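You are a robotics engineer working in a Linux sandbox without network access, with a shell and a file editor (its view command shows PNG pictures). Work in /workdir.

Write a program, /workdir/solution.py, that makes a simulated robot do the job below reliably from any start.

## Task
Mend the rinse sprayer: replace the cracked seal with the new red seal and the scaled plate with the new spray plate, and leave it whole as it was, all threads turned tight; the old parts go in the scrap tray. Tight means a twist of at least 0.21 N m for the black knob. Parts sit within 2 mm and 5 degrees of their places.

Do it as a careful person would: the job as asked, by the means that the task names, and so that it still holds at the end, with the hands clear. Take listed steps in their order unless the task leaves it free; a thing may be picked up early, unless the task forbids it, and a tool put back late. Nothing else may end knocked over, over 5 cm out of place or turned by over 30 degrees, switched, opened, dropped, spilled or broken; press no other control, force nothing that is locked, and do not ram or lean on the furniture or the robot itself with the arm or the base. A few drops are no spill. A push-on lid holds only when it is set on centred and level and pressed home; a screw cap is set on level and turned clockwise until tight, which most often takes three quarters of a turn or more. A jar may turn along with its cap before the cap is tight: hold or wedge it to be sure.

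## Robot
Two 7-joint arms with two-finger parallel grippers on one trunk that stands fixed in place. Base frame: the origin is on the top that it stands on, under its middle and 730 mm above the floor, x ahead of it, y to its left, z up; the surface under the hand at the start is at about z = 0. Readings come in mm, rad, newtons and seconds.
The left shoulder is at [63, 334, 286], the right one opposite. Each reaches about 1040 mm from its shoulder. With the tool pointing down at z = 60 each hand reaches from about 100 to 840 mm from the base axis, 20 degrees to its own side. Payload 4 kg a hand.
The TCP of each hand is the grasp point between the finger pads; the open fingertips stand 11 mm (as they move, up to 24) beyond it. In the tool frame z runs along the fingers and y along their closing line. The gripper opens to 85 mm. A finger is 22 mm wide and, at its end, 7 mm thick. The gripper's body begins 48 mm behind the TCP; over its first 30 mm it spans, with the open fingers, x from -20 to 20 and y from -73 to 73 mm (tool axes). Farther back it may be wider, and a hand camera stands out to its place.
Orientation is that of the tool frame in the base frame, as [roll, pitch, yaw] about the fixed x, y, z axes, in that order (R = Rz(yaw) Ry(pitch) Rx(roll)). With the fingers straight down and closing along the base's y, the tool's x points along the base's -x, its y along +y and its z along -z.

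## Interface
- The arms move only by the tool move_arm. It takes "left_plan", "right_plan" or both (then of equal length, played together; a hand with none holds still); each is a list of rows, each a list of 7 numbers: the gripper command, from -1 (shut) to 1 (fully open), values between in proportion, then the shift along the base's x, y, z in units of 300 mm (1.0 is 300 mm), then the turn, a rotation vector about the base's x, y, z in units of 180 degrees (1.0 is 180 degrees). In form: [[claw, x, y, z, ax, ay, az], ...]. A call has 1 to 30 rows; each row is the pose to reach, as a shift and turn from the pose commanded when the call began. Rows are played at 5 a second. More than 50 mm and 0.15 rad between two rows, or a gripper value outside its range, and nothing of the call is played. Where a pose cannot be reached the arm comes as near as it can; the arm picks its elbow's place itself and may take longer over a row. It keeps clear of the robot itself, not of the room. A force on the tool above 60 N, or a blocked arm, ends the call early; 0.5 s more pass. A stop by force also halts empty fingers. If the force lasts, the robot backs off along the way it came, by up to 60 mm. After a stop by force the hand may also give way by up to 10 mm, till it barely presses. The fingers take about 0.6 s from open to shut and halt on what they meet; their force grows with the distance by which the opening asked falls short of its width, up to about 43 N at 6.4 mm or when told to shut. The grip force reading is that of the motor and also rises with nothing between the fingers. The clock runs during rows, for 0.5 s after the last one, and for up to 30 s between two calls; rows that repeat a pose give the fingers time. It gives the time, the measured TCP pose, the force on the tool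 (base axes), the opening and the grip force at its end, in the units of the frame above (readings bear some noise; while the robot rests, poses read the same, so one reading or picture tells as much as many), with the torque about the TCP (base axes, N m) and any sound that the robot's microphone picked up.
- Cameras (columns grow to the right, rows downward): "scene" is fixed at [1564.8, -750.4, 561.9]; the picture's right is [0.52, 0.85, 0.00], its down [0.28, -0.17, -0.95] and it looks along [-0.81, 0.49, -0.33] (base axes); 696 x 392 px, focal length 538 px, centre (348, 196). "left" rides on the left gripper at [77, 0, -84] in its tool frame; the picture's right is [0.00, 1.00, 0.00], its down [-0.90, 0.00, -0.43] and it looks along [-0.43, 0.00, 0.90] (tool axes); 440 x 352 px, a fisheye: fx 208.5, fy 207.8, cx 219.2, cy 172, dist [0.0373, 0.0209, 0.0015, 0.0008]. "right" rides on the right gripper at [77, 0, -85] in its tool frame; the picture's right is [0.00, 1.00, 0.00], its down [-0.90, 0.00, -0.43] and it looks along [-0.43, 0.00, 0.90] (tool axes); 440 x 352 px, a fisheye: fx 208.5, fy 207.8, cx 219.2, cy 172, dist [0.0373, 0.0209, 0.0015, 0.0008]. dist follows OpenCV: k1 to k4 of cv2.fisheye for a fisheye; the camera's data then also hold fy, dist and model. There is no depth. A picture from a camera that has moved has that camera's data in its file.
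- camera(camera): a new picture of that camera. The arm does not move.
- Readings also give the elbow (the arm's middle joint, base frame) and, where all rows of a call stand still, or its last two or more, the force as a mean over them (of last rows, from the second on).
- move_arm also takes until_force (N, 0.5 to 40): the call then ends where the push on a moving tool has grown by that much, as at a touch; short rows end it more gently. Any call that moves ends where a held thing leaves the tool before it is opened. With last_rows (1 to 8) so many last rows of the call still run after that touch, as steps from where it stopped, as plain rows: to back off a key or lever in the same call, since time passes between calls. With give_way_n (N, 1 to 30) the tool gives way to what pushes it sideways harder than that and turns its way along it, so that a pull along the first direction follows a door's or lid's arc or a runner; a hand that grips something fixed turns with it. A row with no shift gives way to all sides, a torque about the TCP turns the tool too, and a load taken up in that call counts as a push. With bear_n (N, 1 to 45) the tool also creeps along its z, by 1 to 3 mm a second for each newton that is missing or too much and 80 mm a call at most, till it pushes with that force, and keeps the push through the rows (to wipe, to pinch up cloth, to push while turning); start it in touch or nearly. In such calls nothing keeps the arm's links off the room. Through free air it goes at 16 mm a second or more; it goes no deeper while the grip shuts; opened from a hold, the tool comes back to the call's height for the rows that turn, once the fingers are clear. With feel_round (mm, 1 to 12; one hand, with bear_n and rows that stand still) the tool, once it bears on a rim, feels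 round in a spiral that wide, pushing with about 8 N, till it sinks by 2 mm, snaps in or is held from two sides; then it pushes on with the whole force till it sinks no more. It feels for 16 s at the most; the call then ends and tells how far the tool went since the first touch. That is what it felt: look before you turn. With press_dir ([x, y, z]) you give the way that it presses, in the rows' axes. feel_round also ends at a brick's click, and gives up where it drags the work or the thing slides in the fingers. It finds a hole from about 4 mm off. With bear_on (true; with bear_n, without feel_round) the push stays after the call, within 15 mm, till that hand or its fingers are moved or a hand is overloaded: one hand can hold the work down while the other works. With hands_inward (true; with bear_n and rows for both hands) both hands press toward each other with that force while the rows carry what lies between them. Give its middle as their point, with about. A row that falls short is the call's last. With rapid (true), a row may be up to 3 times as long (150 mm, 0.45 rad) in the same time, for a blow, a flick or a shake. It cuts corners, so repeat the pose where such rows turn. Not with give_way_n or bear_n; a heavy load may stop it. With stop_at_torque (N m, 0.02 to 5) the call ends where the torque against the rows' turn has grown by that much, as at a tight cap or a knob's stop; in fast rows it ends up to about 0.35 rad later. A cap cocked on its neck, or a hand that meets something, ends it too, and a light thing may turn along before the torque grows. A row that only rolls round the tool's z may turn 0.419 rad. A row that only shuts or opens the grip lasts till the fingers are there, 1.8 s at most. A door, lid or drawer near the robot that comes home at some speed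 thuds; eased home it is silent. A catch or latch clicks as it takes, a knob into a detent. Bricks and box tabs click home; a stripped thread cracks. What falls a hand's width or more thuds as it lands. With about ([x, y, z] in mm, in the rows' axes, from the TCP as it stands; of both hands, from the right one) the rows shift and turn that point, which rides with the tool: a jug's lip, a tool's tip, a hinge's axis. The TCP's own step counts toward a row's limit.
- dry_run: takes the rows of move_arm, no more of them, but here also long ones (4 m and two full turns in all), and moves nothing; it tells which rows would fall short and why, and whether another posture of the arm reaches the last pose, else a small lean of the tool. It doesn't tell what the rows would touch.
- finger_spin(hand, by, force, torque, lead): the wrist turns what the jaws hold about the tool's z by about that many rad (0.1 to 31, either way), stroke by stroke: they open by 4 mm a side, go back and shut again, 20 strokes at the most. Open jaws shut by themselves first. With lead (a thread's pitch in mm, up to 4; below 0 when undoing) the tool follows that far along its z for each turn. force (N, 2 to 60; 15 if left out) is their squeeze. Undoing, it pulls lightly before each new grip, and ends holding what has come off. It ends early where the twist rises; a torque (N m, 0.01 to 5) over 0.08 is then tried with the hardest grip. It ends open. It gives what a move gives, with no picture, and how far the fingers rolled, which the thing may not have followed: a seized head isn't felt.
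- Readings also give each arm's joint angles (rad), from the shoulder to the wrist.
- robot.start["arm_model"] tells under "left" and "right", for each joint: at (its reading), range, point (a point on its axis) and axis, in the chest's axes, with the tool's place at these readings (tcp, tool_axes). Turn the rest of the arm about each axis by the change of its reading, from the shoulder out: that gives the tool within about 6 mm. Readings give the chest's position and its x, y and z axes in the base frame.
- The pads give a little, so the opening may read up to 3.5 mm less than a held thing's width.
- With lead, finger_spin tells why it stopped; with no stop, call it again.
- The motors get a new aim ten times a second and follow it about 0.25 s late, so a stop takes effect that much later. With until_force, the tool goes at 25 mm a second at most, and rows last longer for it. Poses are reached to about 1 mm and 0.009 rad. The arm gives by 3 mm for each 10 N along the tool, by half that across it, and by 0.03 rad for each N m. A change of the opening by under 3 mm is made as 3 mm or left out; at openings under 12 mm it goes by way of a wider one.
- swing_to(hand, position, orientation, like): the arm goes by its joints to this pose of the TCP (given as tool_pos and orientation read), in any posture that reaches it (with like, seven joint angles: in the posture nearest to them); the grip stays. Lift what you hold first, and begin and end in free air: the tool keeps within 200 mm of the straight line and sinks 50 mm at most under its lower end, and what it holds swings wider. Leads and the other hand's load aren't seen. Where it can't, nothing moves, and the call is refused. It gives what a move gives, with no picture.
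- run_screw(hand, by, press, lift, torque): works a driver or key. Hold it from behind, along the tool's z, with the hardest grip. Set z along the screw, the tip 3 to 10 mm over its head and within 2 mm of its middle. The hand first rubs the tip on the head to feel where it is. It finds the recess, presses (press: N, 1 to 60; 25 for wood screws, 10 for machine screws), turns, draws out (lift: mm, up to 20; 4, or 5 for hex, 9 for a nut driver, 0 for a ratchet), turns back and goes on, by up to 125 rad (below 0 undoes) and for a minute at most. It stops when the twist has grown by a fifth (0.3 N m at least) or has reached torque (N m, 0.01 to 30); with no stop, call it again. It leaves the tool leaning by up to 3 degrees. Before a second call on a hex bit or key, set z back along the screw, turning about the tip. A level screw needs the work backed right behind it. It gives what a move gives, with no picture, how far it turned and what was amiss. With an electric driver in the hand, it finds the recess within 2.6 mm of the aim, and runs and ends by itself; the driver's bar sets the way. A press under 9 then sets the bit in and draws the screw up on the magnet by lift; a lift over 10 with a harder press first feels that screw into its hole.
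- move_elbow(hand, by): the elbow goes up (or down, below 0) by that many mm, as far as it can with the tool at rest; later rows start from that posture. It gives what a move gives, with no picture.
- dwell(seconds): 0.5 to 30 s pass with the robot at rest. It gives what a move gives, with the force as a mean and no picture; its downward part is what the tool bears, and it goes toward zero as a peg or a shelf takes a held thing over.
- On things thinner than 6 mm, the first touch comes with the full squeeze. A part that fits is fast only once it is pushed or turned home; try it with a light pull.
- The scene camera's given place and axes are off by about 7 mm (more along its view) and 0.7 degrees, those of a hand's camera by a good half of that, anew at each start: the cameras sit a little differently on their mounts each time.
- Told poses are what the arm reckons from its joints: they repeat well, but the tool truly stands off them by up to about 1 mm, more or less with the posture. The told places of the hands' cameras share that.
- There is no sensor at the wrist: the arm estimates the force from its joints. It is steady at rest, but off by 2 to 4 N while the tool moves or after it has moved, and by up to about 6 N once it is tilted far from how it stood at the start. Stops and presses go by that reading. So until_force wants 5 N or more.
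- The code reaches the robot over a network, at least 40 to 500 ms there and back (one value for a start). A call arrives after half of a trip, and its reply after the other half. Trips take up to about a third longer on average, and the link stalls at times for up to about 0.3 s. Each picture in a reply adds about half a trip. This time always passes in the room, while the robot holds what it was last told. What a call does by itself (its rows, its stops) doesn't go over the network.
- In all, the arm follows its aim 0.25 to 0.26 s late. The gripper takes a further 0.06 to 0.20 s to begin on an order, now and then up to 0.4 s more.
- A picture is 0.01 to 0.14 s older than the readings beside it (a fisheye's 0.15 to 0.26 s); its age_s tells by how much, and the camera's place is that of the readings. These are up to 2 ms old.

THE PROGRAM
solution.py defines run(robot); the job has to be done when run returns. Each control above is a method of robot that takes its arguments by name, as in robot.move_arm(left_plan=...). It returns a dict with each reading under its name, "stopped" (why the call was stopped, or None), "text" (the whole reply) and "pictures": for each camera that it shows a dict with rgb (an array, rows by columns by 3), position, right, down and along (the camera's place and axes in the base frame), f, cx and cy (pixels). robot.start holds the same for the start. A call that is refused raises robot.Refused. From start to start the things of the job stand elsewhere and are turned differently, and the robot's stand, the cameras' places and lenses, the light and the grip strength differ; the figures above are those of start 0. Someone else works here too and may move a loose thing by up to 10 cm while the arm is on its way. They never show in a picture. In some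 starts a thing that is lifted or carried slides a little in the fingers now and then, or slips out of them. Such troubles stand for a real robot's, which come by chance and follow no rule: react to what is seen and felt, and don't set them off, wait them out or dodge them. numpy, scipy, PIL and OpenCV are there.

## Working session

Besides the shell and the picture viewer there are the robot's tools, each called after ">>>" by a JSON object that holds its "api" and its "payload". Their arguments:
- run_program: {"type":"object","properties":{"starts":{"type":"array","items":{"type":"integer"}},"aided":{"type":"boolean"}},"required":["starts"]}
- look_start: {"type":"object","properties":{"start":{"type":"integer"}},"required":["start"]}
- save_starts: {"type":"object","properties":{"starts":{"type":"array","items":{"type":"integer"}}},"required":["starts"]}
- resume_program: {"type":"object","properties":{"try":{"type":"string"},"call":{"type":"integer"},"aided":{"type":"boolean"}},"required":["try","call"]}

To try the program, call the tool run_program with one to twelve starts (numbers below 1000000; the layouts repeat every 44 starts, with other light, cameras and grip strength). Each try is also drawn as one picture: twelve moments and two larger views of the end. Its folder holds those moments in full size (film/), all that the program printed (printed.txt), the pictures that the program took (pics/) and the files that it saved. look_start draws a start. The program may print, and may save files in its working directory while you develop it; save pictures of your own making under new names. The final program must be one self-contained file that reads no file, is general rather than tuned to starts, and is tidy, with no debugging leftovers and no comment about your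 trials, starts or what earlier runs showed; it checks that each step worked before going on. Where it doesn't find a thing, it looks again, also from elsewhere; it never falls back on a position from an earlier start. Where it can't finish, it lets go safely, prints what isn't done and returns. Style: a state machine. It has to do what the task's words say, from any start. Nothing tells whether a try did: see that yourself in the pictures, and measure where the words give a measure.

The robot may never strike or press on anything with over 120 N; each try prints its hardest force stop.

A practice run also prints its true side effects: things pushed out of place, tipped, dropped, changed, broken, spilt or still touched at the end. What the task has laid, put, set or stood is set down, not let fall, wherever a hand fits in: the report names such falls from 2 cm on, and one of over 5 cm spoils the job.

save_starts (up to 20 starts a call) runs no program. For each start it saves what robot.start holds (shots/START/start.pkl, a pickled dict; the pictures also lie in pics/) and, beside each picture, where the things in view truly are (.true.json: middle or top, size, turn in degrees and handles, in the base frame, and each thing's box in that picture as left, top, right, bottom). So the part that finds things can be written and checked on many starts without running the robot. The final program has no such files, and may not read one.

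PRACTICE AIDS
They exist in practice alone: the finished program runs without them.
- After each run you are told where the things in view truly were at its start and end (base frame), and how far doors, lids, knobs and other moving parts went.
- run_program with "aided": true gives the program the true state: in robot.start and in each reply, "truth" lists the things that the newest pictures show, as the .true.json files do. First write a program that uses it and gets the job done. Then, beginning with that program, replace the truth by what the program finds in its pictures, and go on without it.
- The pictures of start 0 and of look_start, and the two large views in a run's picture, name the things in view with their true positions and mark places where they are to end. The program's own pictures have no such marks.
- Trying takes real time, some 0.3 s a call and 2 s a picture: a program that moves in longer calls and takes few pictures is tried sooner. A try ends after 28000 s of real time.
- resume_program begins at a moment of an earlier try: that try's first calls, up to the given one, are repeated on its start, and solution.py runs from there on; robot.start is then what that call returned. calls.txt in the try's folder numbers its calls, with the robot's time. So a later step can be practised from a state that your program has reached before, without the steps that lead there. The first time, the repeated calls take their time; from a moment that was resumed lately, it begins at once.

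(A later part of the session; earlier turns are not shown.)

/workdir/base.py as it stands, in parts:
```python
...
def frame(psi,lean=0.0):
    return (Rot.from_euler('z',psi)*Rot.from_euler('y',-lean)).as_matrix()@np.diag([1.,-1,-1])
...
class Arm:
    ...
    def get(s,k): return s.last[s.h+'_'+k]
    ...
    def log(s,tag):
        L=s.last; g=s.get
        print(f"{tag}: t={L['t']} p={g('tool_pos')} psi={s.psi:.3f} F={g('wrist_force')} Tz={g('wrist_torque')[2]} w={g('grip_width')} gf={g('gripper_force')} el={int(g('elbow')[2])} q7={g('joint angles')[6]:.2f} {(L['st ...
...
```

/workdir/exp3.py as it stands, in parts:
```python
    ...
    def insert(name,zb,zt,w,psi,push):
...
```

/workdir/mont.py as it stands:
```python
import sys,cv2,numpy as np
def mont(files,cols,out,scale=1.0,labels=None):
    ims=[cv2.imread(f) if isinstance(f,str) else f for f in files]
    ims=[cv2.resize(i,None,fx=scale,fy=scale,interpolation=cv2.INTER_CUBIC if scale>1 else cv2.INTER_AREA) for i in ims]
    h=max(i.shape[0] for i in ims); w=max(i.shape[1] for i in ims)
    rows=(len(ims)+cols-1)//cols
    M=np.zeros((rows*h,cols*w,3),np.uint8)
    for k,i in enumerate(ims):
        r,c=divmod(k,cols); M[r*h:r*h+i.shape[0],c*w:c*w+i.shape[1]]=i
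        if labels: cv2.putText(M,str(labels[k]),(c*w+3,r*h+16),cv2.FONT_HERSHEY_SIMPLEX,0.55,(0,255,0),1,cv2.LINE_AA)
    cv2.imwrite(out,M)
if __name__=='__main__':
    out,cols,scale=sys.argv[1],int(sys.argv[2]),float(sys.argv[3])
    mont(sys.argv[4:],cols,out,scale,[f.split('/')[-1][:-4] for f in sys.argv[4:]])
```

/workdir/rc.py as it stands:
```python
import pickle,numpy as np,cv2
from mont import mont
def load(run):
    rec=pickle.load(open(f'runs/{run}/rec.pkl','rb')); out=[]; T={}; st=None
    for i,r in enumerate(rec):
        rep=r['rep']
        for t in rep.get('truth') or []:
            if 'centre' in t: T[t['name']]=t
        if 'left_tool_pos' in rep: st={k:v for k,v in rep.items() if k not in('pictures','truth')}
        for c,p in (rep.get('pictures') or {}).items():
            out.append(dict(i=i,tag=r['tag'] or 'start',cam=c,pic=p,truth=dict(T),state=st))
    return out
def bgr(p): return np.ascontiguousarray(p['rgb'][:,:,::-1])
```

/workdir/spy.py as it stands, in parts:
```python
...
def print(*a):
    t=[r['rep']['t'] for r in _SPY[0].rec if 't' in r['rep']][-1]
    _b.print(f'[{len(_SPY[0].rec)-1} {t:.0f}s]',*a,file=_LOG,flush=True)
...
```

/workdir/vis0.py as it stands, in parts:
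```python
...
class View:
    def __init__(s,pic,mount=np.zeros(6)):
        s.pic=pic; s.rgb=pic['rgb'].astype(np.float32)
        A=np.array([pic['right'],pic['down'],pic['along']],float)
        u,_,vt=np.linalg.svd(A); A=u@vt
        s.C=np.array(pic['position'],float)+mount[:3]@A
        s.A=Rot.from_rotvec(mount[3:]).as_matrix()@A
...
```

```bash
cd /workdir && mkdir -p old && cp src/*.py old/ && cat > src/p1_head.py <<'E'
"""Mends the rinse sprayer.

The knob is unscrewed, the guard ring, the scaled plate and the cracked seal are lifted off the stud,
the old parts are set in the scrap tray, and the new seal, the new plate, the ring and the knob go on
again. Everything is found in pictures just before it is touched, and every step is checked by
picture, grip or touch. Lengths are in mm and angles in rad, in the base frame.
"""
from collections import namedtuple
from dataclasses import dataclass, replace
from enum import Enum
from typing import Callable

import cv2
import numpy as np
from scipy.optimize import least_squares
from scipy.spatial.transform import Rotation

UP = np.array([0.0, 0.0, 1.0])
QUARTER = np.pi / 2


class Trouble(Exception):
    """A step did not work."""


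def unit(angle):
    return np.stack([np.cos(angle), np.sin(angle)], -1)


def bearing(vector):
    return np.arctan2(vector[..., 1], vector[..., 0])


def wrap(angle, period=2 * np.pi):
    return (angle + period / 2) % period - period / 2


def norm(vector):
    return np.linalg.norm(vector, axis=-1)


def at_height(xy, z):
    xy = np.asarray(xy, float)
    return np.concatenate([xy, np.broadcast_to(z, xy.shape[:-1])[..., None]], -1)


def grid(centre, half, step):
    """A square of places round a centre; x runs along the columns."""
    span = step * np.arange(-np.ceil(half / step), np.ceil(half / step) + 1)
    return np.stack(np.meshgrid(centre[0] + span, centre[1] + span), -1)


@dataclass
class Box:
    """A rectangle that lies level."""
    centre: np.ndarray
    yaw: float
    size: tuple

    @property
    def axes(self):
        return unit(np.array([self.yaw, self.yaw + QUARTER]))

    def local(self, xy):
        return (xy - self.centre) @ self.axes.T

    def world(self, xy):
        return self.centre + np.asarray(xy) @ self.axes

    def outside(self, xy):
        """Distance from the outline, negative within it."""
        over = np.abs(self.local(xy)) - np.array(self.size) / 2
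        return norm(np.maximum(over, 0)) + np.minimum(over.max(-1), 0)


# ---------------------------------------------------------------- the things

BOARD_SIZE, BOARD_TOP, BOARD_RGB = (920, 350), 8, (185, 160, 75)
TRAY_SIZE, TRAY_FLOOR, TRAY_RIM = (170, 130), 12, 33
FOOT_SIZE, FOOT_TOP = (150, 120), 22
STUD_TOP = 161
PITCH = 1.25        # of the knob's thread
THREAD = 7.5        # how far the knob travels on it
TIGHT = 0.35        # N m; well over the 0.21 asked, as the arm only estimates the twist

# Red over green, green over blue and brightness, with the light judged by the board.
Colour = namedtuple("Colour", "red yellow light")


@dataclass(frozen=True)
class Part:
    """A round part, and how the fingers take it."""
    name: str
    radius: float
    height: float
    seat: float       # height of its underside on the sprayer
    face: tuple       # radii between which its colour shows from above
    looks: Callable   # whether a Colour can be its own
    tips: float       # height of the fingertips over its underside
    opening: float    # of the fingers as they come and go
    squeeze: float    # the opening asked to hold it
    width: tuple      # range of the opening read while it is held
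    aside: float = 0  # of its middle from the TCP, along the closing line


KNOB = Part("black knob", 13.3, 25, 140, (6, 11),
            lambda c: c.light < 0.7 and abs(c.red) < 0.08 and -0.17 < c.yellow < 0.15,
            tips=10.5, opening=44, squeeze=0, width=(24, 31))
RING = Part("blue guard ring", 29.3, 12, 135, (24.5, 28),
            lambda c: c.red + c.yellow < -0.2,
            tips=5.5, opening=17, squeeze=0, width=(5, 12), aside=24.6)
OLD_PLATE = Part("scaled plate", 26, 12, 123, (19, 24),
                 lambda c: c.light > 0.6 and c.red < 0.08 and 0.015 < c.yellow < 0.18,
                 tips=2, opening=64, squeeze=0, width=(48, 55))
OLD_SEAL = Part("cracked seal", 26, 10, 113, (19, 24),
                lambda c: c.light < 0.62 and 0.055 < c.red < 0.2 and c.yellow < 0.15,
                tips=1.5, opening=64, squeeze=30, width=(31.2, 55))
NEW_SEAL = Part("red seal", 26, 10, 113, (19, 24),
                lambda c: c.red > 0.2,
                tips=1.5, opening=64, squeeze=44, width=(42, 55))
NEW_PLATE = Part("spray plate", 26, 12, 123, (19, 24),
                 lambda c: -0.07 < c.red < 0.055 and c.yellow < 0.035,
                 tips=2, opening=64, squeeze=0, width=(48, 55))
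E
cat > src/p2_view.py <<'E'


# ---------------------------------------------------------------- seeing

class View:
    """A picture, its colour maps and its camera; mount is the correction of the camera's told pose."""

    def __init__(self, picture, mount=np.zeros(6)):
        self.picture = picture
        self.fisheye = picture.get("model") == "fisheye"
        left, _, right = np.linalg.svd([picture["right"], picture["down"], picture["along"]])
        self.told_axes = left @ right
        self.remount(mount)

        self.rgb = cv2.GaussianBlur(picture["rgb"].astype(np.float32), (0, 0), 0.6)
        r, g, b = cv2.split(self.rgb)
        self.tone = np.log(self.rgb + 20)
        self.yellow = (np.minimum(r, g) - b) / (np.maximum(r, g) + 8)
        self.blue = (b - r) / (np.maximum(b, r) + 12)

        self.free = np.ones_like(r)  # of the fingers and the lens's dark rim
        if self.fisheye:
            rows, columns = np.indices(r.shape)
            off_centre = np.abs(columns - picture["cx"])
            self.free[rows > np.interp(off_centre, [90, 200], [192, 250])] = 0
            self.free[np.hypot(off_centre, rows - picture["cy"]) > 232] = 0
        self.board = np.clip(16 * (self.yellow - 0.31), -1, 1) * self.free  # 1 on it, -1 off it, 0 unseen
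        lit = self.rgb[self.board > 0.8]
        self.gain = BOARD_RGB / np.median(lit, 0) if len(lit) > 500 else np.ones(3)

    def remount(self, mount):
        self.place = self.picture["position"] + mount[:3] @ self.told_axes
        self.axes = Rotation.from_rotvec(mount[3:]).as_matrix() @ self.told_axes

    def _bend(self, angle):
        k1, k2, k3, k4 = self.picture["dist"]
        square = angle ** 2
        return angle * (1 + square * (k1 + square * (k2 + square * (k3 + square * k4))))

    def pixels(self, points):
        lens = self.picture
        seen = (points - self.place) @ self.axes.T
        if self.fisheye:
            off_axis = norm(seen[..., :2]) + 1e-9
            scale = self._bend(np.arctan2(off_axis, seen[..., 2])) / off_axis
        else:
            scale = 1 / np.maximum(seen[..., 2], 1e-3)
        focal = [lens["f"], lens.get("fy", lens["f"])]
        return seen[..., :2] * scale[..., None] * focal + [lens["cx"], lens["cy"]]

    def on_level(self, pixels, z):
        """Where the rays of a hand camera's pixels meet the height z."""
        lens = self.picture
        flat = (pixels - [lens["cx"], lens["cy"]]) / [lens["f"], lens["fy"]]
        bent = norm(flat) + 1e-9
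        table = np.linspace(0, 1.4, 300)
        angle = np.interp(bent, self._bend(table), table)
        rays = at_height(flat * (np.sin(angle) / bent)[..., None], np.cos(angle)) @ self.axes
        return self.place[:2] + rays[..., :2] * ((z - self.place[2]) / rays[..., 2])[..., None]

    def sight_line(self, xy, z, other_z):
        """Where the line of sight to a place at the height z passes another height."""
        return xy + (self.place[:2] - xy) * (other_z - z) / (self.place[2] - z)

    def sample(self, image, places, z):
        """Values of an image at a two-dimensional array of places; zero outside the picture."""
        pixels = np.clip(self.pixels(at_height(places, z)), -1e4, 1e4).astype(np.float32)
        return cv2.remap(image, pixels[..., 0], pixels[..., 1], cv2.INTER_LINEAR)

    def colour(self, part, centre, arc=np.pi):
        """The colour where a part's face would be, over an arc to both sides of the camera's direction."""
        angles = bearing(self.place - centre) + np.linspace(-arc, arc, 36)
        places = centre[:2] + np.linspace(*part.face, 4)[:, None, None] * unit(angles)
        r, g, b = np.median(self.sample(self.rgb, places, centre[2] + part.height), (0, 1)) * self.gain
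        return Colour((r - g) / (r + g + 20), (g - b) / (g + b + 20), g / BOARD_RGB[1])

    def shows(self, part, centre, arc=np.pi):
        return part.looks(self.colour(part, centre, arc))

    def edges(self, image, points, normals, reach):
        """Along each normal, the offset of the steepest fall of the image, and that fall."""
        offsets = np.linspace(-reach - 1.5, reach + 1.5, 49)
        profile = self.sample(image, points[:, None, :2] + offsets[:, None] * normals[:, None], points[:, 2:])
        span = max(1, round(1.2 / (offsets[1] - offsets[0])))
        fall = profile[:, :-2 * span] - profile[:, 2 * span:]
        fall = norm(fall) if fall.ndim == 3 else fall
        offsets = offsets[span:-span]
        peak = offsets[fall.argmax(1)]
        crest = np.maximum(fall - 0.6 * fall.max(1, keepdims=True), 0) + 1e-9
        crest *= np.abs(offsets - peak[:, None]) < 2
        return crest @ offsets / crest.sum(1), fall.max(1)


def correlate(values, stencil):
    return cv2.filter2D(values.astype(np.float32), -1, stencil.astype(np.float32), borderType=cv2.BORDER_CONSTANT)


def contrast(values, inner, outer):
    """At each place, how much higher the values are under one stencil than under another."""
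    return correlate(values, inner / inner.sum() - outer / outer.sum())


def best_box(places, values, size, allowed):
    """The rectangle of a given size in which values of 1 stand out most from values of -1, and how clearly."""
    stencil = grid((0, 0), np.hypot(*size) / 2 + 25, places[0, 1, 0] - places[0, 0, 0])
    best, best_score = None, 0
    for yaw in np.radians(np.arange(0, 180, 3)):
        gap = Box(np.zeros(2), yaw, size).outside(stencil)
        score = contrast(values, (gap < 0) & (gap > -30), (gap > 0) & (gap < 25)) / 2 * allowed
        if score.max() > best_score:
            best, best_score = Box(places.reshape(-1, 2)[score.argmax()], yaw, size), score.max()
    return best, best_score


def circles(view, places, z, radius):
    """At each place, the share of a circle round it that edges in the picture follow."""
    down, right = np.gradient(cv2.GaussianBlur(view.sample(view.tone, places, z), (0, 0), 0.7), axis=(0, 1))
    slope = right + 1j * down
    direction = (slope ** 2).sum(-1) / ((np.abs(slope) ** 2).sum(-1) + 0.04 ** 2)
    direction *= cv2.erode(view.sample(view.free, places, z), np.ones((5, 5))) > 0.99
    stencil = grid((0, 0), radius + 4, places[0, 1, 0] - places[0, 0, 0])
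    weights = np.exp(-((norm(stencil) - radius) / 2) ** 2)
    wanted = weights / weights.sum() * np.exp(2j * bearing(stencil))
    return correlate(direction.real, wanted.real) + correlate(direction.imag, wanted.imag)


@dataclass
class Outline:
    """A shape fitted to edges: its pose, the share of edges that agree, and their pixels."""
    centre: np.ndarray
    yaw: float
    growth: float
    support: float
    pixels: np.ndarray
    heights: np.ndarray


def fit_outline(view, image, shape, centre, yaw, reach):
    """Moves a shape onto the edges of an image. shape(centre, yaw) gives its points and their normals."""
    pose = np.array([*centre, yaw, 0.0])
    for span in (reach, max(reach / 2, 2.5), 2.5, 2):
        points, normals = shape(pose[:2], pose[2])
        points[:, :2] += pose[3] * normals
        offsets, falls = view.edges(image, points, normals, span)
        lever = points[:, :2] - pose[:2]
        turn = lever[:, 0] * normals[:, 1] - lever[:, 1] * normals[:, 0]
        slopes = np.column_stack([normals, turn, np.ones(len(points))])
        usable = falls > 0.06
        step = np.zeros(4)
        for scale in np.geomspace(span, 0.5, 8):
            weights = usable / (1 + ((offsets - slopes @ step) / scale) ** 2) ** 2
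            normal_matrix = slopes.T @ (slopes * weights[:, None]) + np.diag([0.05, 0.05, 1, 0.5])
            step = np.linalg.solve(normal_matrix, slopes.T @ (weights * offsets) - [0, 0, 0, 0.5 * pose[3]])
        pose += step
    pixel = norm(view.place - points.mean(0)) / view.picture["f"]
    agree = usable & (np.abs(offsets - slopes @ step) < max(0.5, 0.7 * pixel))
    found = points + at_height(offsets[:, None] * normals, 0)
    return Outline(pose[:2], pose[2], pose[3], agree.mean(), view.pixels(found[agree]), points[agree, 2])


def fit_part(view, part, centre, reach=4):
    """The silhouette of a part that lies level; centre is the middle of its underside."""
    def shape(middle, _):
        normals = unit(np.linspace(0, 2 * np.pi, 90, endpoint=False))
        rim = middle + part.radius * normals
        wall_hidden = np.sum((view.place[:2] - rim) * normals, 1) < 0
        return at_height(rim, centre[2] + part.height * wall_hidden), normals
    return fit_outline(view, view.blue if part is RING else view.tone, shape, centre[:2], 0, reach)


def fit_box(view, image, box, z, corner, reach):
    """The sides of a level rectangle, without its corners."""
    def shape(centre, yaw):
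        moved, points, normals = Box(centre, yaw, box.size), [], []
        for across in (0, 1):
            for side in (-1, 1):
                line = np.full((24, 2), side * box.size[across] / 2)
                line[:, 1 - across] = np.linspace(-1, 1, 24) * (box.size[1 - across] / 2 - corner)
                points.append(moved.world(line))
                normals.append(np.tile(side * moved.axes[across], (24, 1)))
        return at_height(np.vstack(points), z), np.vstack(normals)
    return fit_outline(view, image, shape, box.centre, box.yaw, reach)


def spoke_yaw(view, centre):
    """The direction of the guard ring's spokes, up to quarter turns."""
    angles = np.radians(np.arange(360))
    places = centre[:2] + np.linspace(16.5, 20.5, 7)[:, None, None] * unit(angles)
    folded = view.sample(view.blue, places, centre[2] + 4).mean(0).reshape(4, 90).mean(0)
    nearby = np.abs(wrap(angles[:90, None] - angles[:90], QUARTER))
    peak = angles[((nearby < 0.13) @ folded).argmax()]
    offsets = wrap(angles[:90] - peak, QUARTER)
    weights = np.maximum(folded - (folded.max() + np.median(folded)) / 2, 0) * (np.abs(offsets) < 0.25)
    return peak + weights @ offsets / (weights.sum() + 1e-9)


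def find_mount(views, foot):
    """The mount that makes views of the whole sprayer agree, and how well they then do, in pixels."""
    guess = np.array([0, 0, 0, 0, 0, 0, *foot.centre, foot.yaw, 0, 0], float)
    for reach in (14, 4):
        seen = []
        for view in views:
            view.remount(guess[:6])
            seen.append((view, fit_part(view, RING, at_height(guess[6:8], RING.seat), reach),
                         fit_box(view, -view.yellow, Box(guess[6:8], guess[8], FOOT_SIZE), FOOT_TOP, 6, reach)))

        def errors(x):
            parts = [x[:3] / 8, x[3:6] / 0.016]
            for view, ring, base in seen:
                view.remount(x[:6])
                per_mm = view.picture["f"] / (view.place[2] - np.array([RING.seat + RING.height, FOOT_TOP]))
                off_ring = norm(view.on_level(ring.pixels, ring.heights) - x[6:8]) - RING.radius
                off_base = Box(x[6:8], x[8], FOOT_SIZE).outside(view.on_level(base.pixels, base.heights))
                parts += [off_ring * per_mm[0] - x[9], off_base * per_mm[1] - x[10]]
            return np.concatenate(parts)

        fit = least_squares(errors, guess, loss="soft_l1", f_scale=0.4,
                            x_scale=[1, 1, 1, 0.01, 0.01, 0.01, 1, 1, 0.01, 1, 1])
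        guess = fit.x
    support = min(min(ring.support, base.support) for _, ring, base in seen)
    return guess[:6], float(np.std(fit.fun)) if support > 0.3 else np.inf
E
cat > src/p3_bench.py <<'E'


class Bench:
    """What is known of the work place."""

    def __init__(self):
        self.board = self.tray = self.foot = None
        self.leaflet_side = 0
        self.lying = {}  # loose part: the middle of its underside

    def seat(self, part):
        return at_height(self.foot.centre, part.seat)

    def level(self, xy):
        """The height of what bears a part at a place."""
        if self.foot.outside(xy) < 12:
            return FOOT_TOP
        if self.tray.outside(xy) < 0:
            return TRAY_FLOOR
        return BOARD_TOP if self.board.outside(xy) < 12 else 0

    def in_tray(self, part):
        return part in self.lying and self.tray.outside(self.lying[part][:2]) < 4 - part.radius

    def past_edge(self, xy):
        """How far a place lies beyond the board on the leaflet's side."""
        return self.leaflet_side * self.board.local(xy)[..., 1] - BOARD_SIZE[1] / 2

    def room(self, points, floor, without):
        """Distance of points from all that stands higher than a floor, but for one part."""
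        xy, z = points[..., :2], points[..., 2]
        solids = [(norm(xy - self.foot.centre) - 30, STUD_TOP + 5),
                  (Box(self.foot.centre, self.foot.yaw, (110, 20)).outside(xy), 105),
                  (self.foot.outside(xy), FOOT_TOP),
                  (np.abs(self.tray.outside(xy) + 2) - 2, TRAY_RIM),
                  (0.9 * (18 + z / 2 - self.past_edge(xy)), 265)]
        solids += [(norm(xy - centre[:2]) - part.radius, centre[2] + part.height)
                   for part, centre in self.lying.items() if part is not without]
        return np.min([np.maximum(beside, z - top) for beside, top in solids if top > floor + 1], 0)

    def find_board(self, views):
        places = grid((500, 0), 720, 8)
        seen = np.array([view.sample(view.board, places, BOARD_TOP) for view in views])
        board, score = best_box(places, np.where(seen.max(0) > 0, 1, seen.min(0)), BOARD_SIZE, 1)
        self.board = board if score > 0.35 else None
        return self.board is not None

    def fit_board(self, view):
        """Refines the board from an overview. The leaflet stands on its bright side; the other is the table's edge."""
        edge = fit_box(view, view.board, self.board, BOARD_TOP, 15, 35)
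        if edge.support > 0.3:
            self.board = Box(edge.centre, edge.yaw, BOARD_SIZE)
        strip = np.stack(np.meshgrid(np.arange(-400, 401, 10), BOARD_SIZE[1] / 2 + np.arange(40, 101, 10)), -1)
        light = {}
        for side in (-1, 1):
            places = self.board.world(side * strip)
            free = view.sample(view.free, places, 0)
            light[side] = (view.sample(view.rgb[..., 2], places, 0) * free).sum() / (free.sum() + 1)
        self.leaflet_side = max(light, key=light.get)

    def find_sprayer(self, view):
        """Finds the whole sprayer by its guard ring."""
        places, z = grid(self.board.centre, 480, 3), RING.seat + RING.height
        radii = norm(grid((0, 0), 45, 3))
        blue = np.clip(view.sample(view.blue * view.free, places, z), 0, 0.4)
        score = contrast(blue, np.abs(radii - 26) < 3, np.abs(radii - 38) < 5) * (self.board.outside(places) < -30)
        return score.max() > 0.1 and self.find_foot(view, places.reshape(-1, 2)[score.argmax()], 25)

    def find_box(self, view, size, z, corner, near, radius, other):
        """A rectangle of the given size that hides the board within a radius of a place, and is not the other."""
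        places = grid(near, radius + 130, 5)
        covered = -view.sample(view.board, places, z) * (self.board.outside(places) < 0)
        allowed = (norm(places - near) < radius) & (self.board.outside(places) < -30)
        if other:
            allowed &= other.outside(places) > 40
        box, score = best_box(places, covered, size, allowed)
        if score < 0.5:
            return None
        edge = fit_box(view, -view.yellow, box, z, corner, 9)
        return Box(edge.centre, edge.yaw, size) if edge.support > 0.45 and abs(edge.growth) < 3.5 else None

    def find_foot(self, view, near, radius):
        foot = self.find_box(view, FOOT_SIZE, FOOT_TOP, 6, near, radius, self.tray)
        self.foot = foot or self.foot
        return foot is not None

    def find_tray(self, view, near, radius):
        tray = self.find_box(view, TRAY_SIZE, TRAY_RIM, 16, near, radius, self.foot)
        self.tray = tray or self.tray
        return tray is not None

    def may_lie(self, view, part, xy, z):
        """Whether a circle seen at a place can be this part, and not the sprayer, the leaflet or another part."""
        sight = view.sight_line(xy, z, np.arange(FOOT_TOP, STUD_TOP + 5, 12.0)[:, None])
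        return (norm(sight - self.foot.centre).min() > 28
                and np.all(np.abs(self.board.local(xy)) < np.array(BOARD_SIZE) / 2 + (120, 25))
                and all(norm(xy - centre[:2]) > 20 for other, centre in self.lying.items() if other is not part))

    def find_part(self, view, part, near, radius):
        """Finds a loose part within a radius of a place."""
        places, z = grid(near, radius + 40, 2), BOARD_TOP + part.height
        score = circles(view, places, z, part.radius) * (norm(places - near) < radius)
        while score.max() > 0.6:
            xy = places.reshape(-1, 2)[score.argmax()]
            score[norm(places - xy) < 15] = 0
            level = self.level(xy)
            centre = at_height(view.sight_line(xy, z, level + part.height), level)
            if self.may_lie(view, part, xy, z) and view.shows(part, centre):
                self.lying[part] = at_height(fit_part(view, part, centre).centre, level)
                return True
        return False
E
cat > t_b.py <<'E'
import sys,time,pickle,json,collections
exec(''.join(open(f'src/{f}.py').read() for f in('p1_head','p2_view','p3_bench')))
from rc import load
np.set_printoptions(precision=1,suppress=True,linewidth=200,floatmode='fixed',sign='+')
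M=pickle.load(open('mounts.pkl','rb'))
N={p.name:p for p in(KNOB,RING,OLD_PLATE,OLD_SEAL,NEW_SEAL,NEW_PLATE)}
def xy(T,n): return np.array(T[n]['centre'][:2])
if __name__=='__main__':
  E=collections.defaultdict(list)
  for st in M:
    S=load(f'011_start{st}'); b=Bench(); t0=time.time()
    hi=[s for s in S if s['tag']=='high'][0]; T=S[-1]['truth']; T0=hi['truth']
    v=View(hi['pic'])
    b.find_board([View(s['pic']) for s in S[:3]]); b.fit_board(v)
    yaw=np.radians(T['scrap tray']['yaw']); c=xy(T,'scrap tray')+300*unit(yaw)
    o=[st,'board',b.board.centre-c,'%.1f'%np.degrees(wrap(b.board.yaw-yaw,np.pi)),'leaf %.0f'%b.past_edge(xy(T,'sprayer leaflet'))]
    ok=b.find_sprayer(v); o+=['spr',b.foot.centre-xy(T0,'rinse sprayer')] if ok else ['NOSPR']
    cal=[View(s['pic']) for s in S if s['tag'] in('high','cal')]
    m,e=find_mount(cal,b.foot); o+=['cal %.2f'%e,'%.1f'%norm(m[:3]-M[st][:3])]
    v=View(hi['pic'],m)
    ok=b.find_tray(v,b.board.centre,460); o+=['tray',b.tray.centre-xy(T,'scrap tray')] if ok else ['NOTRAY']
    b.tray=Box(xy(T,'scrap tray'),yaw,TRAY_SIZE)
    for p in(NEW_SEAL,NEW_PLATE):
        q=b.find_part(v,p,b.board.centre,480); o+=[p.name[:3],b.lying[p][:2]-xy(T0,p.name) if q else None]
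    print(*o,'%.1fs'%(time.time()-t0))
    for s in S:
        tag=s['tag']; T=s['truth']
        if tag.startswith(('far','top','done','beside')): v=View(s['pic'],m)
        if tag.startswith('far'):
            p=N[tag[4:]]; b.lying={}; ok=b.find_part(v,p,xy(T,p.name)+20,130); E['far '+p.name].append(norm(b.lying[p][:2]-xy(T,p.name)) if ok else 99)
        if tag.startswith(('top','done','beside')):
            ok=b.find_foot(v,b.foot.centre,130); E['foot '+tag[:3]].append(norm(b.foot.centre-xy(T,'rinse sprayer')) if ok else 99)
        if tag in('top blue guard ring','done blue guard ring','far blue guard ring'):
            c=b.lying[RING] if tag[0]=='f' else at_height(fit_part(v,RING,b.seat(RING)).centre,135)
            E['spoke '+tag[:3]].append(abs(np.degrees(wrap(spoke_yaw(v,c)-np.radians(T['blue guard ring']['yaw']),QUARTER))))
        if tag.startswith(('top','done')): E['shows '+tag].append(''.join(k for k,p in zip('KRpsSP',N.values()) if v.shows(p,b.seat(p))))
  for k,a in E.items(): print(k,dict(collections.Counter(a)) if k.startswith('shows') else np.sort(a)[[len(a)//2,-3,-2,-1]])
E
python3 t_b.py 2>&1 | cut -c1-200
```

```text
45 board [+6.0 +8.0] 0.0 leaf 166 spr [+3.2 +3.3] cal 0.32 0.2 NOTRAY red [+0.1 -0.4] spr None 0.9s
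48 board [-0.9 +2.1] 0.6 leaf 133 spr [+4.3 -1.4] cal 0.28 0.2 tray [+1.4 +1.2] red [-0.3 -0.8] spr [+1.5 +1.0] 0.8s
49 board [-4.5 -5.0] -0.2 leaf 139 spr [-4.7 -1.3] cal 0.31 0.3 tray [-0.6 +3.4] red [-1.4 +0.1] spr [-2.2 +3.2] 0.8s
50 board [+46.0  -8.0] 3.0 leaf 141 spr [+6.2 +2.6] cal 0.49 0.2 NOTRAY red None spr None 0.8s
52 board [-5.2 +0.6] -0.3 leaf 126 spr [-3.7 +2.6] cal 0.35 0.2 tray [+0.3 +2.1] red [-1.0 -2.6] spr None 0.8s
54 board [+6.0 -8.0] -3.0 leaf 158 spr [-2.9 -2.9] cal 0.30 0.3 NOTRAY red [+2.7 -1.2] spr None 0.8s
56 board [-1.5 +7.3] -0.9 leaf 125 spr [+2.6 +5.5] cal 0.26 0.2 tray [-1.1 +6.8] red [-0.1 -0.1] spr [+0.1 -0.0] 0.8s
58 board [-26.0  +2.0] 0.0 leaf 147 spr [-4.4 -0.5] cal 0.31 0.2 NOTRAY red None spr None 0.8s
64 board [-1.1 +3.6] 0.0 leaf 118 spr [-1.5 +0.7] cal 0.26 0.2 tray [+1.7 +5.5] red [+0.1 -0.0] spr [+3.8 +3.6] 0.8s
69 board [-5.4 -2.3] 0.5 leaf 134 spr [-4.6 +4.2] cal 0.24 0.2 tray [-1.0 +4.9] red [-0.8 -4.8] spr [-1.0 +2.1] 0.8s
73 board [-57.0 -55.0] 0.6 leaf 142 spr [+4.0 -0.3] cal 0.35 0.2 tray [-0.5 -1.2] red [-1.3 +0.2] spr [-1.0 +0.6] 0.8s
77 board [-7.0 -5.0] 0.0 leaf 158 spr [+3.1 +7.3] cal 0.35 0.2 NOTRAY red [+0.3 +0.2] spr [+0.9 -1.1] 0.8s
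foot top [+1.1 +3.1 +3.3 +3.7]
spoke top [+0.3 +0.6 +0.7 +0.9]
shows top blue guard ring {'RP': 8, 'KRP': 3, 'KRsP': 1}
shows top scaled plate {'Kp': 2, 'p': 9, 'R': 1}
shows top cracked seal {'s': 12}
shows top bare {'P': 12}
far red seal [+1.0 +1.7 +2.0 +2.2]
foot bes [+1.0 +2.7 +2.7 +3.9]
foot don [+1.0 +2.5 +2.6 +2.6]
shows done red seal {'S': 10, 'P': 2}
far spray plate [+0.7 +1.7 +1.7 +2.7]
shows done spray plate {'P': 11, 'S': 1}
far blue guard ring [+1.1 +1.5 +1.9 +2.0]
spoke far [+0.4 +0.6 +0.6 +0.7]
spoke don [ +0.5  +0.6 +23.3 +27.4]
shows done blue guard ring {'KRP': 2, 'RP': 8, 'P': 1, 'S': 1}
far black knob [+1.0 +1.4 +1.9 +2.6]
```

```bash
cd /workdir && cat > /tmp/t.py <<'E'
import sys; sys.path.insert(0,'/workdir')
from t_b import *
for st in M:
    S=load(f'011_start{st}'); b=Bench(); b.find_board([View(s['pic']) for s in S[:3]]); o=[st]
    for s in S:
        T=s['truth']
        if s['tag'] in('top blue guard ring','top scaled plate'):
            v=View(s['pic'],M[st]); p=N[s['tag'][4:]]
            b.find_foot(v,xy(T,'rinse sprayer'),50); o+=['foot',b.foot.centre-xy(T,'rinse sprayer'),p.name[-5:],fit_part(v,p,b.seat(p)).centre-xy(T,p.name)]
        if s['tag'] in('far black knob','near black knob'):
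            v=View(s['pic'],M[st]); o+=[s['tag'][:4],fit_part(v,KNOB,at_height(xy(T,'black knob'),8)).centre-xy(T,'black knob')]
    print(*o)
E
python3 /tmp/t.py | cut -c1-200
```

```text
45 foot [+0.4 +1.4]  ring [-0.2 +0.7] foot [-0.9 +0.1] plate [-0.5 -0.1] far  [-0.3 -0.1] near [+1.1 +0.9]
48 foot [+0.4 -0.7]  ring [+0.6 -0.9] foot [-0.1 -1.2] plate [+0.6 -1.7] far  [+0.5 -1.0] near [+2.0 -0.5]
49 foot [-2.1 +0.7]  ring [-2.0 +0.7] foot [-3.1 -0.2] plate [-2.2 -0.1] far  [-1.6 +1.0] near [-1.9 +1.8]
50 foot [+1.8 +1.2]  ring [+1.6 +1.3] foot [+2.1 -1.9] plate [+1.1 -0.5] far  [+0.4 +0.5] near [+1.6 +1.0]
52 foot [+0.1 +1.9]  ring [+0.1 +0.8] foot [+0.5 +2.4] plate [-0.1 +1.7] far  [+0.2 +2.5] near [-0.9 -0.5]
54 foot [+0.0 +0.1]  ring [+0.1 -0.5] foot [+0.5 +0.5] plate [+0.3 +0.3] far  [+0.7 -0.4] near [-0.4 +0.7]
56 foot [-0.6 +1.0]  ring [+0.2 +0.6] foot [+0.0 +0.0] plate [+1.4 +0.5] far  [+0.4 +0.2] near [-0.5 +1.3]
58 foot [-2.1 +0.7]  ring [-2.1 +0.5] foot [-1.3 +0.4] plate [-1.5 +0.8] far  [-1.2 +0.7] near [+0.7 +1.1]
64 foot [-0.6 +0.6]  ring [-0.4 +0.8] foot [-0.7 +0.9] plate [-0.1 +0.2] far  [+0.2 +0.5] near [-1.2 -0.9]
69 foot [-0.6 -0.5]  ring [-0.5 -0.8] foot [-0.1 +0.1] plate [-0.2 +0.4] far  [-0.5 -0.5] near [+0.1 +1.3]
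73 foot [-0.8 +0.2]  ring [-0.5 +0.2] foot [-1.9 +0.9] plate [-0.9 +0.1] far  [-1.0 +0.7] near [-1.3 +1.6]
77 foot [-0.5 -1.0]  ring [-0.3 -0.9] foot [+0.0 +0.3] plate [-0.4 +0.1] far  [-0.5 +0.9] near [+0.2 +1.3]
```

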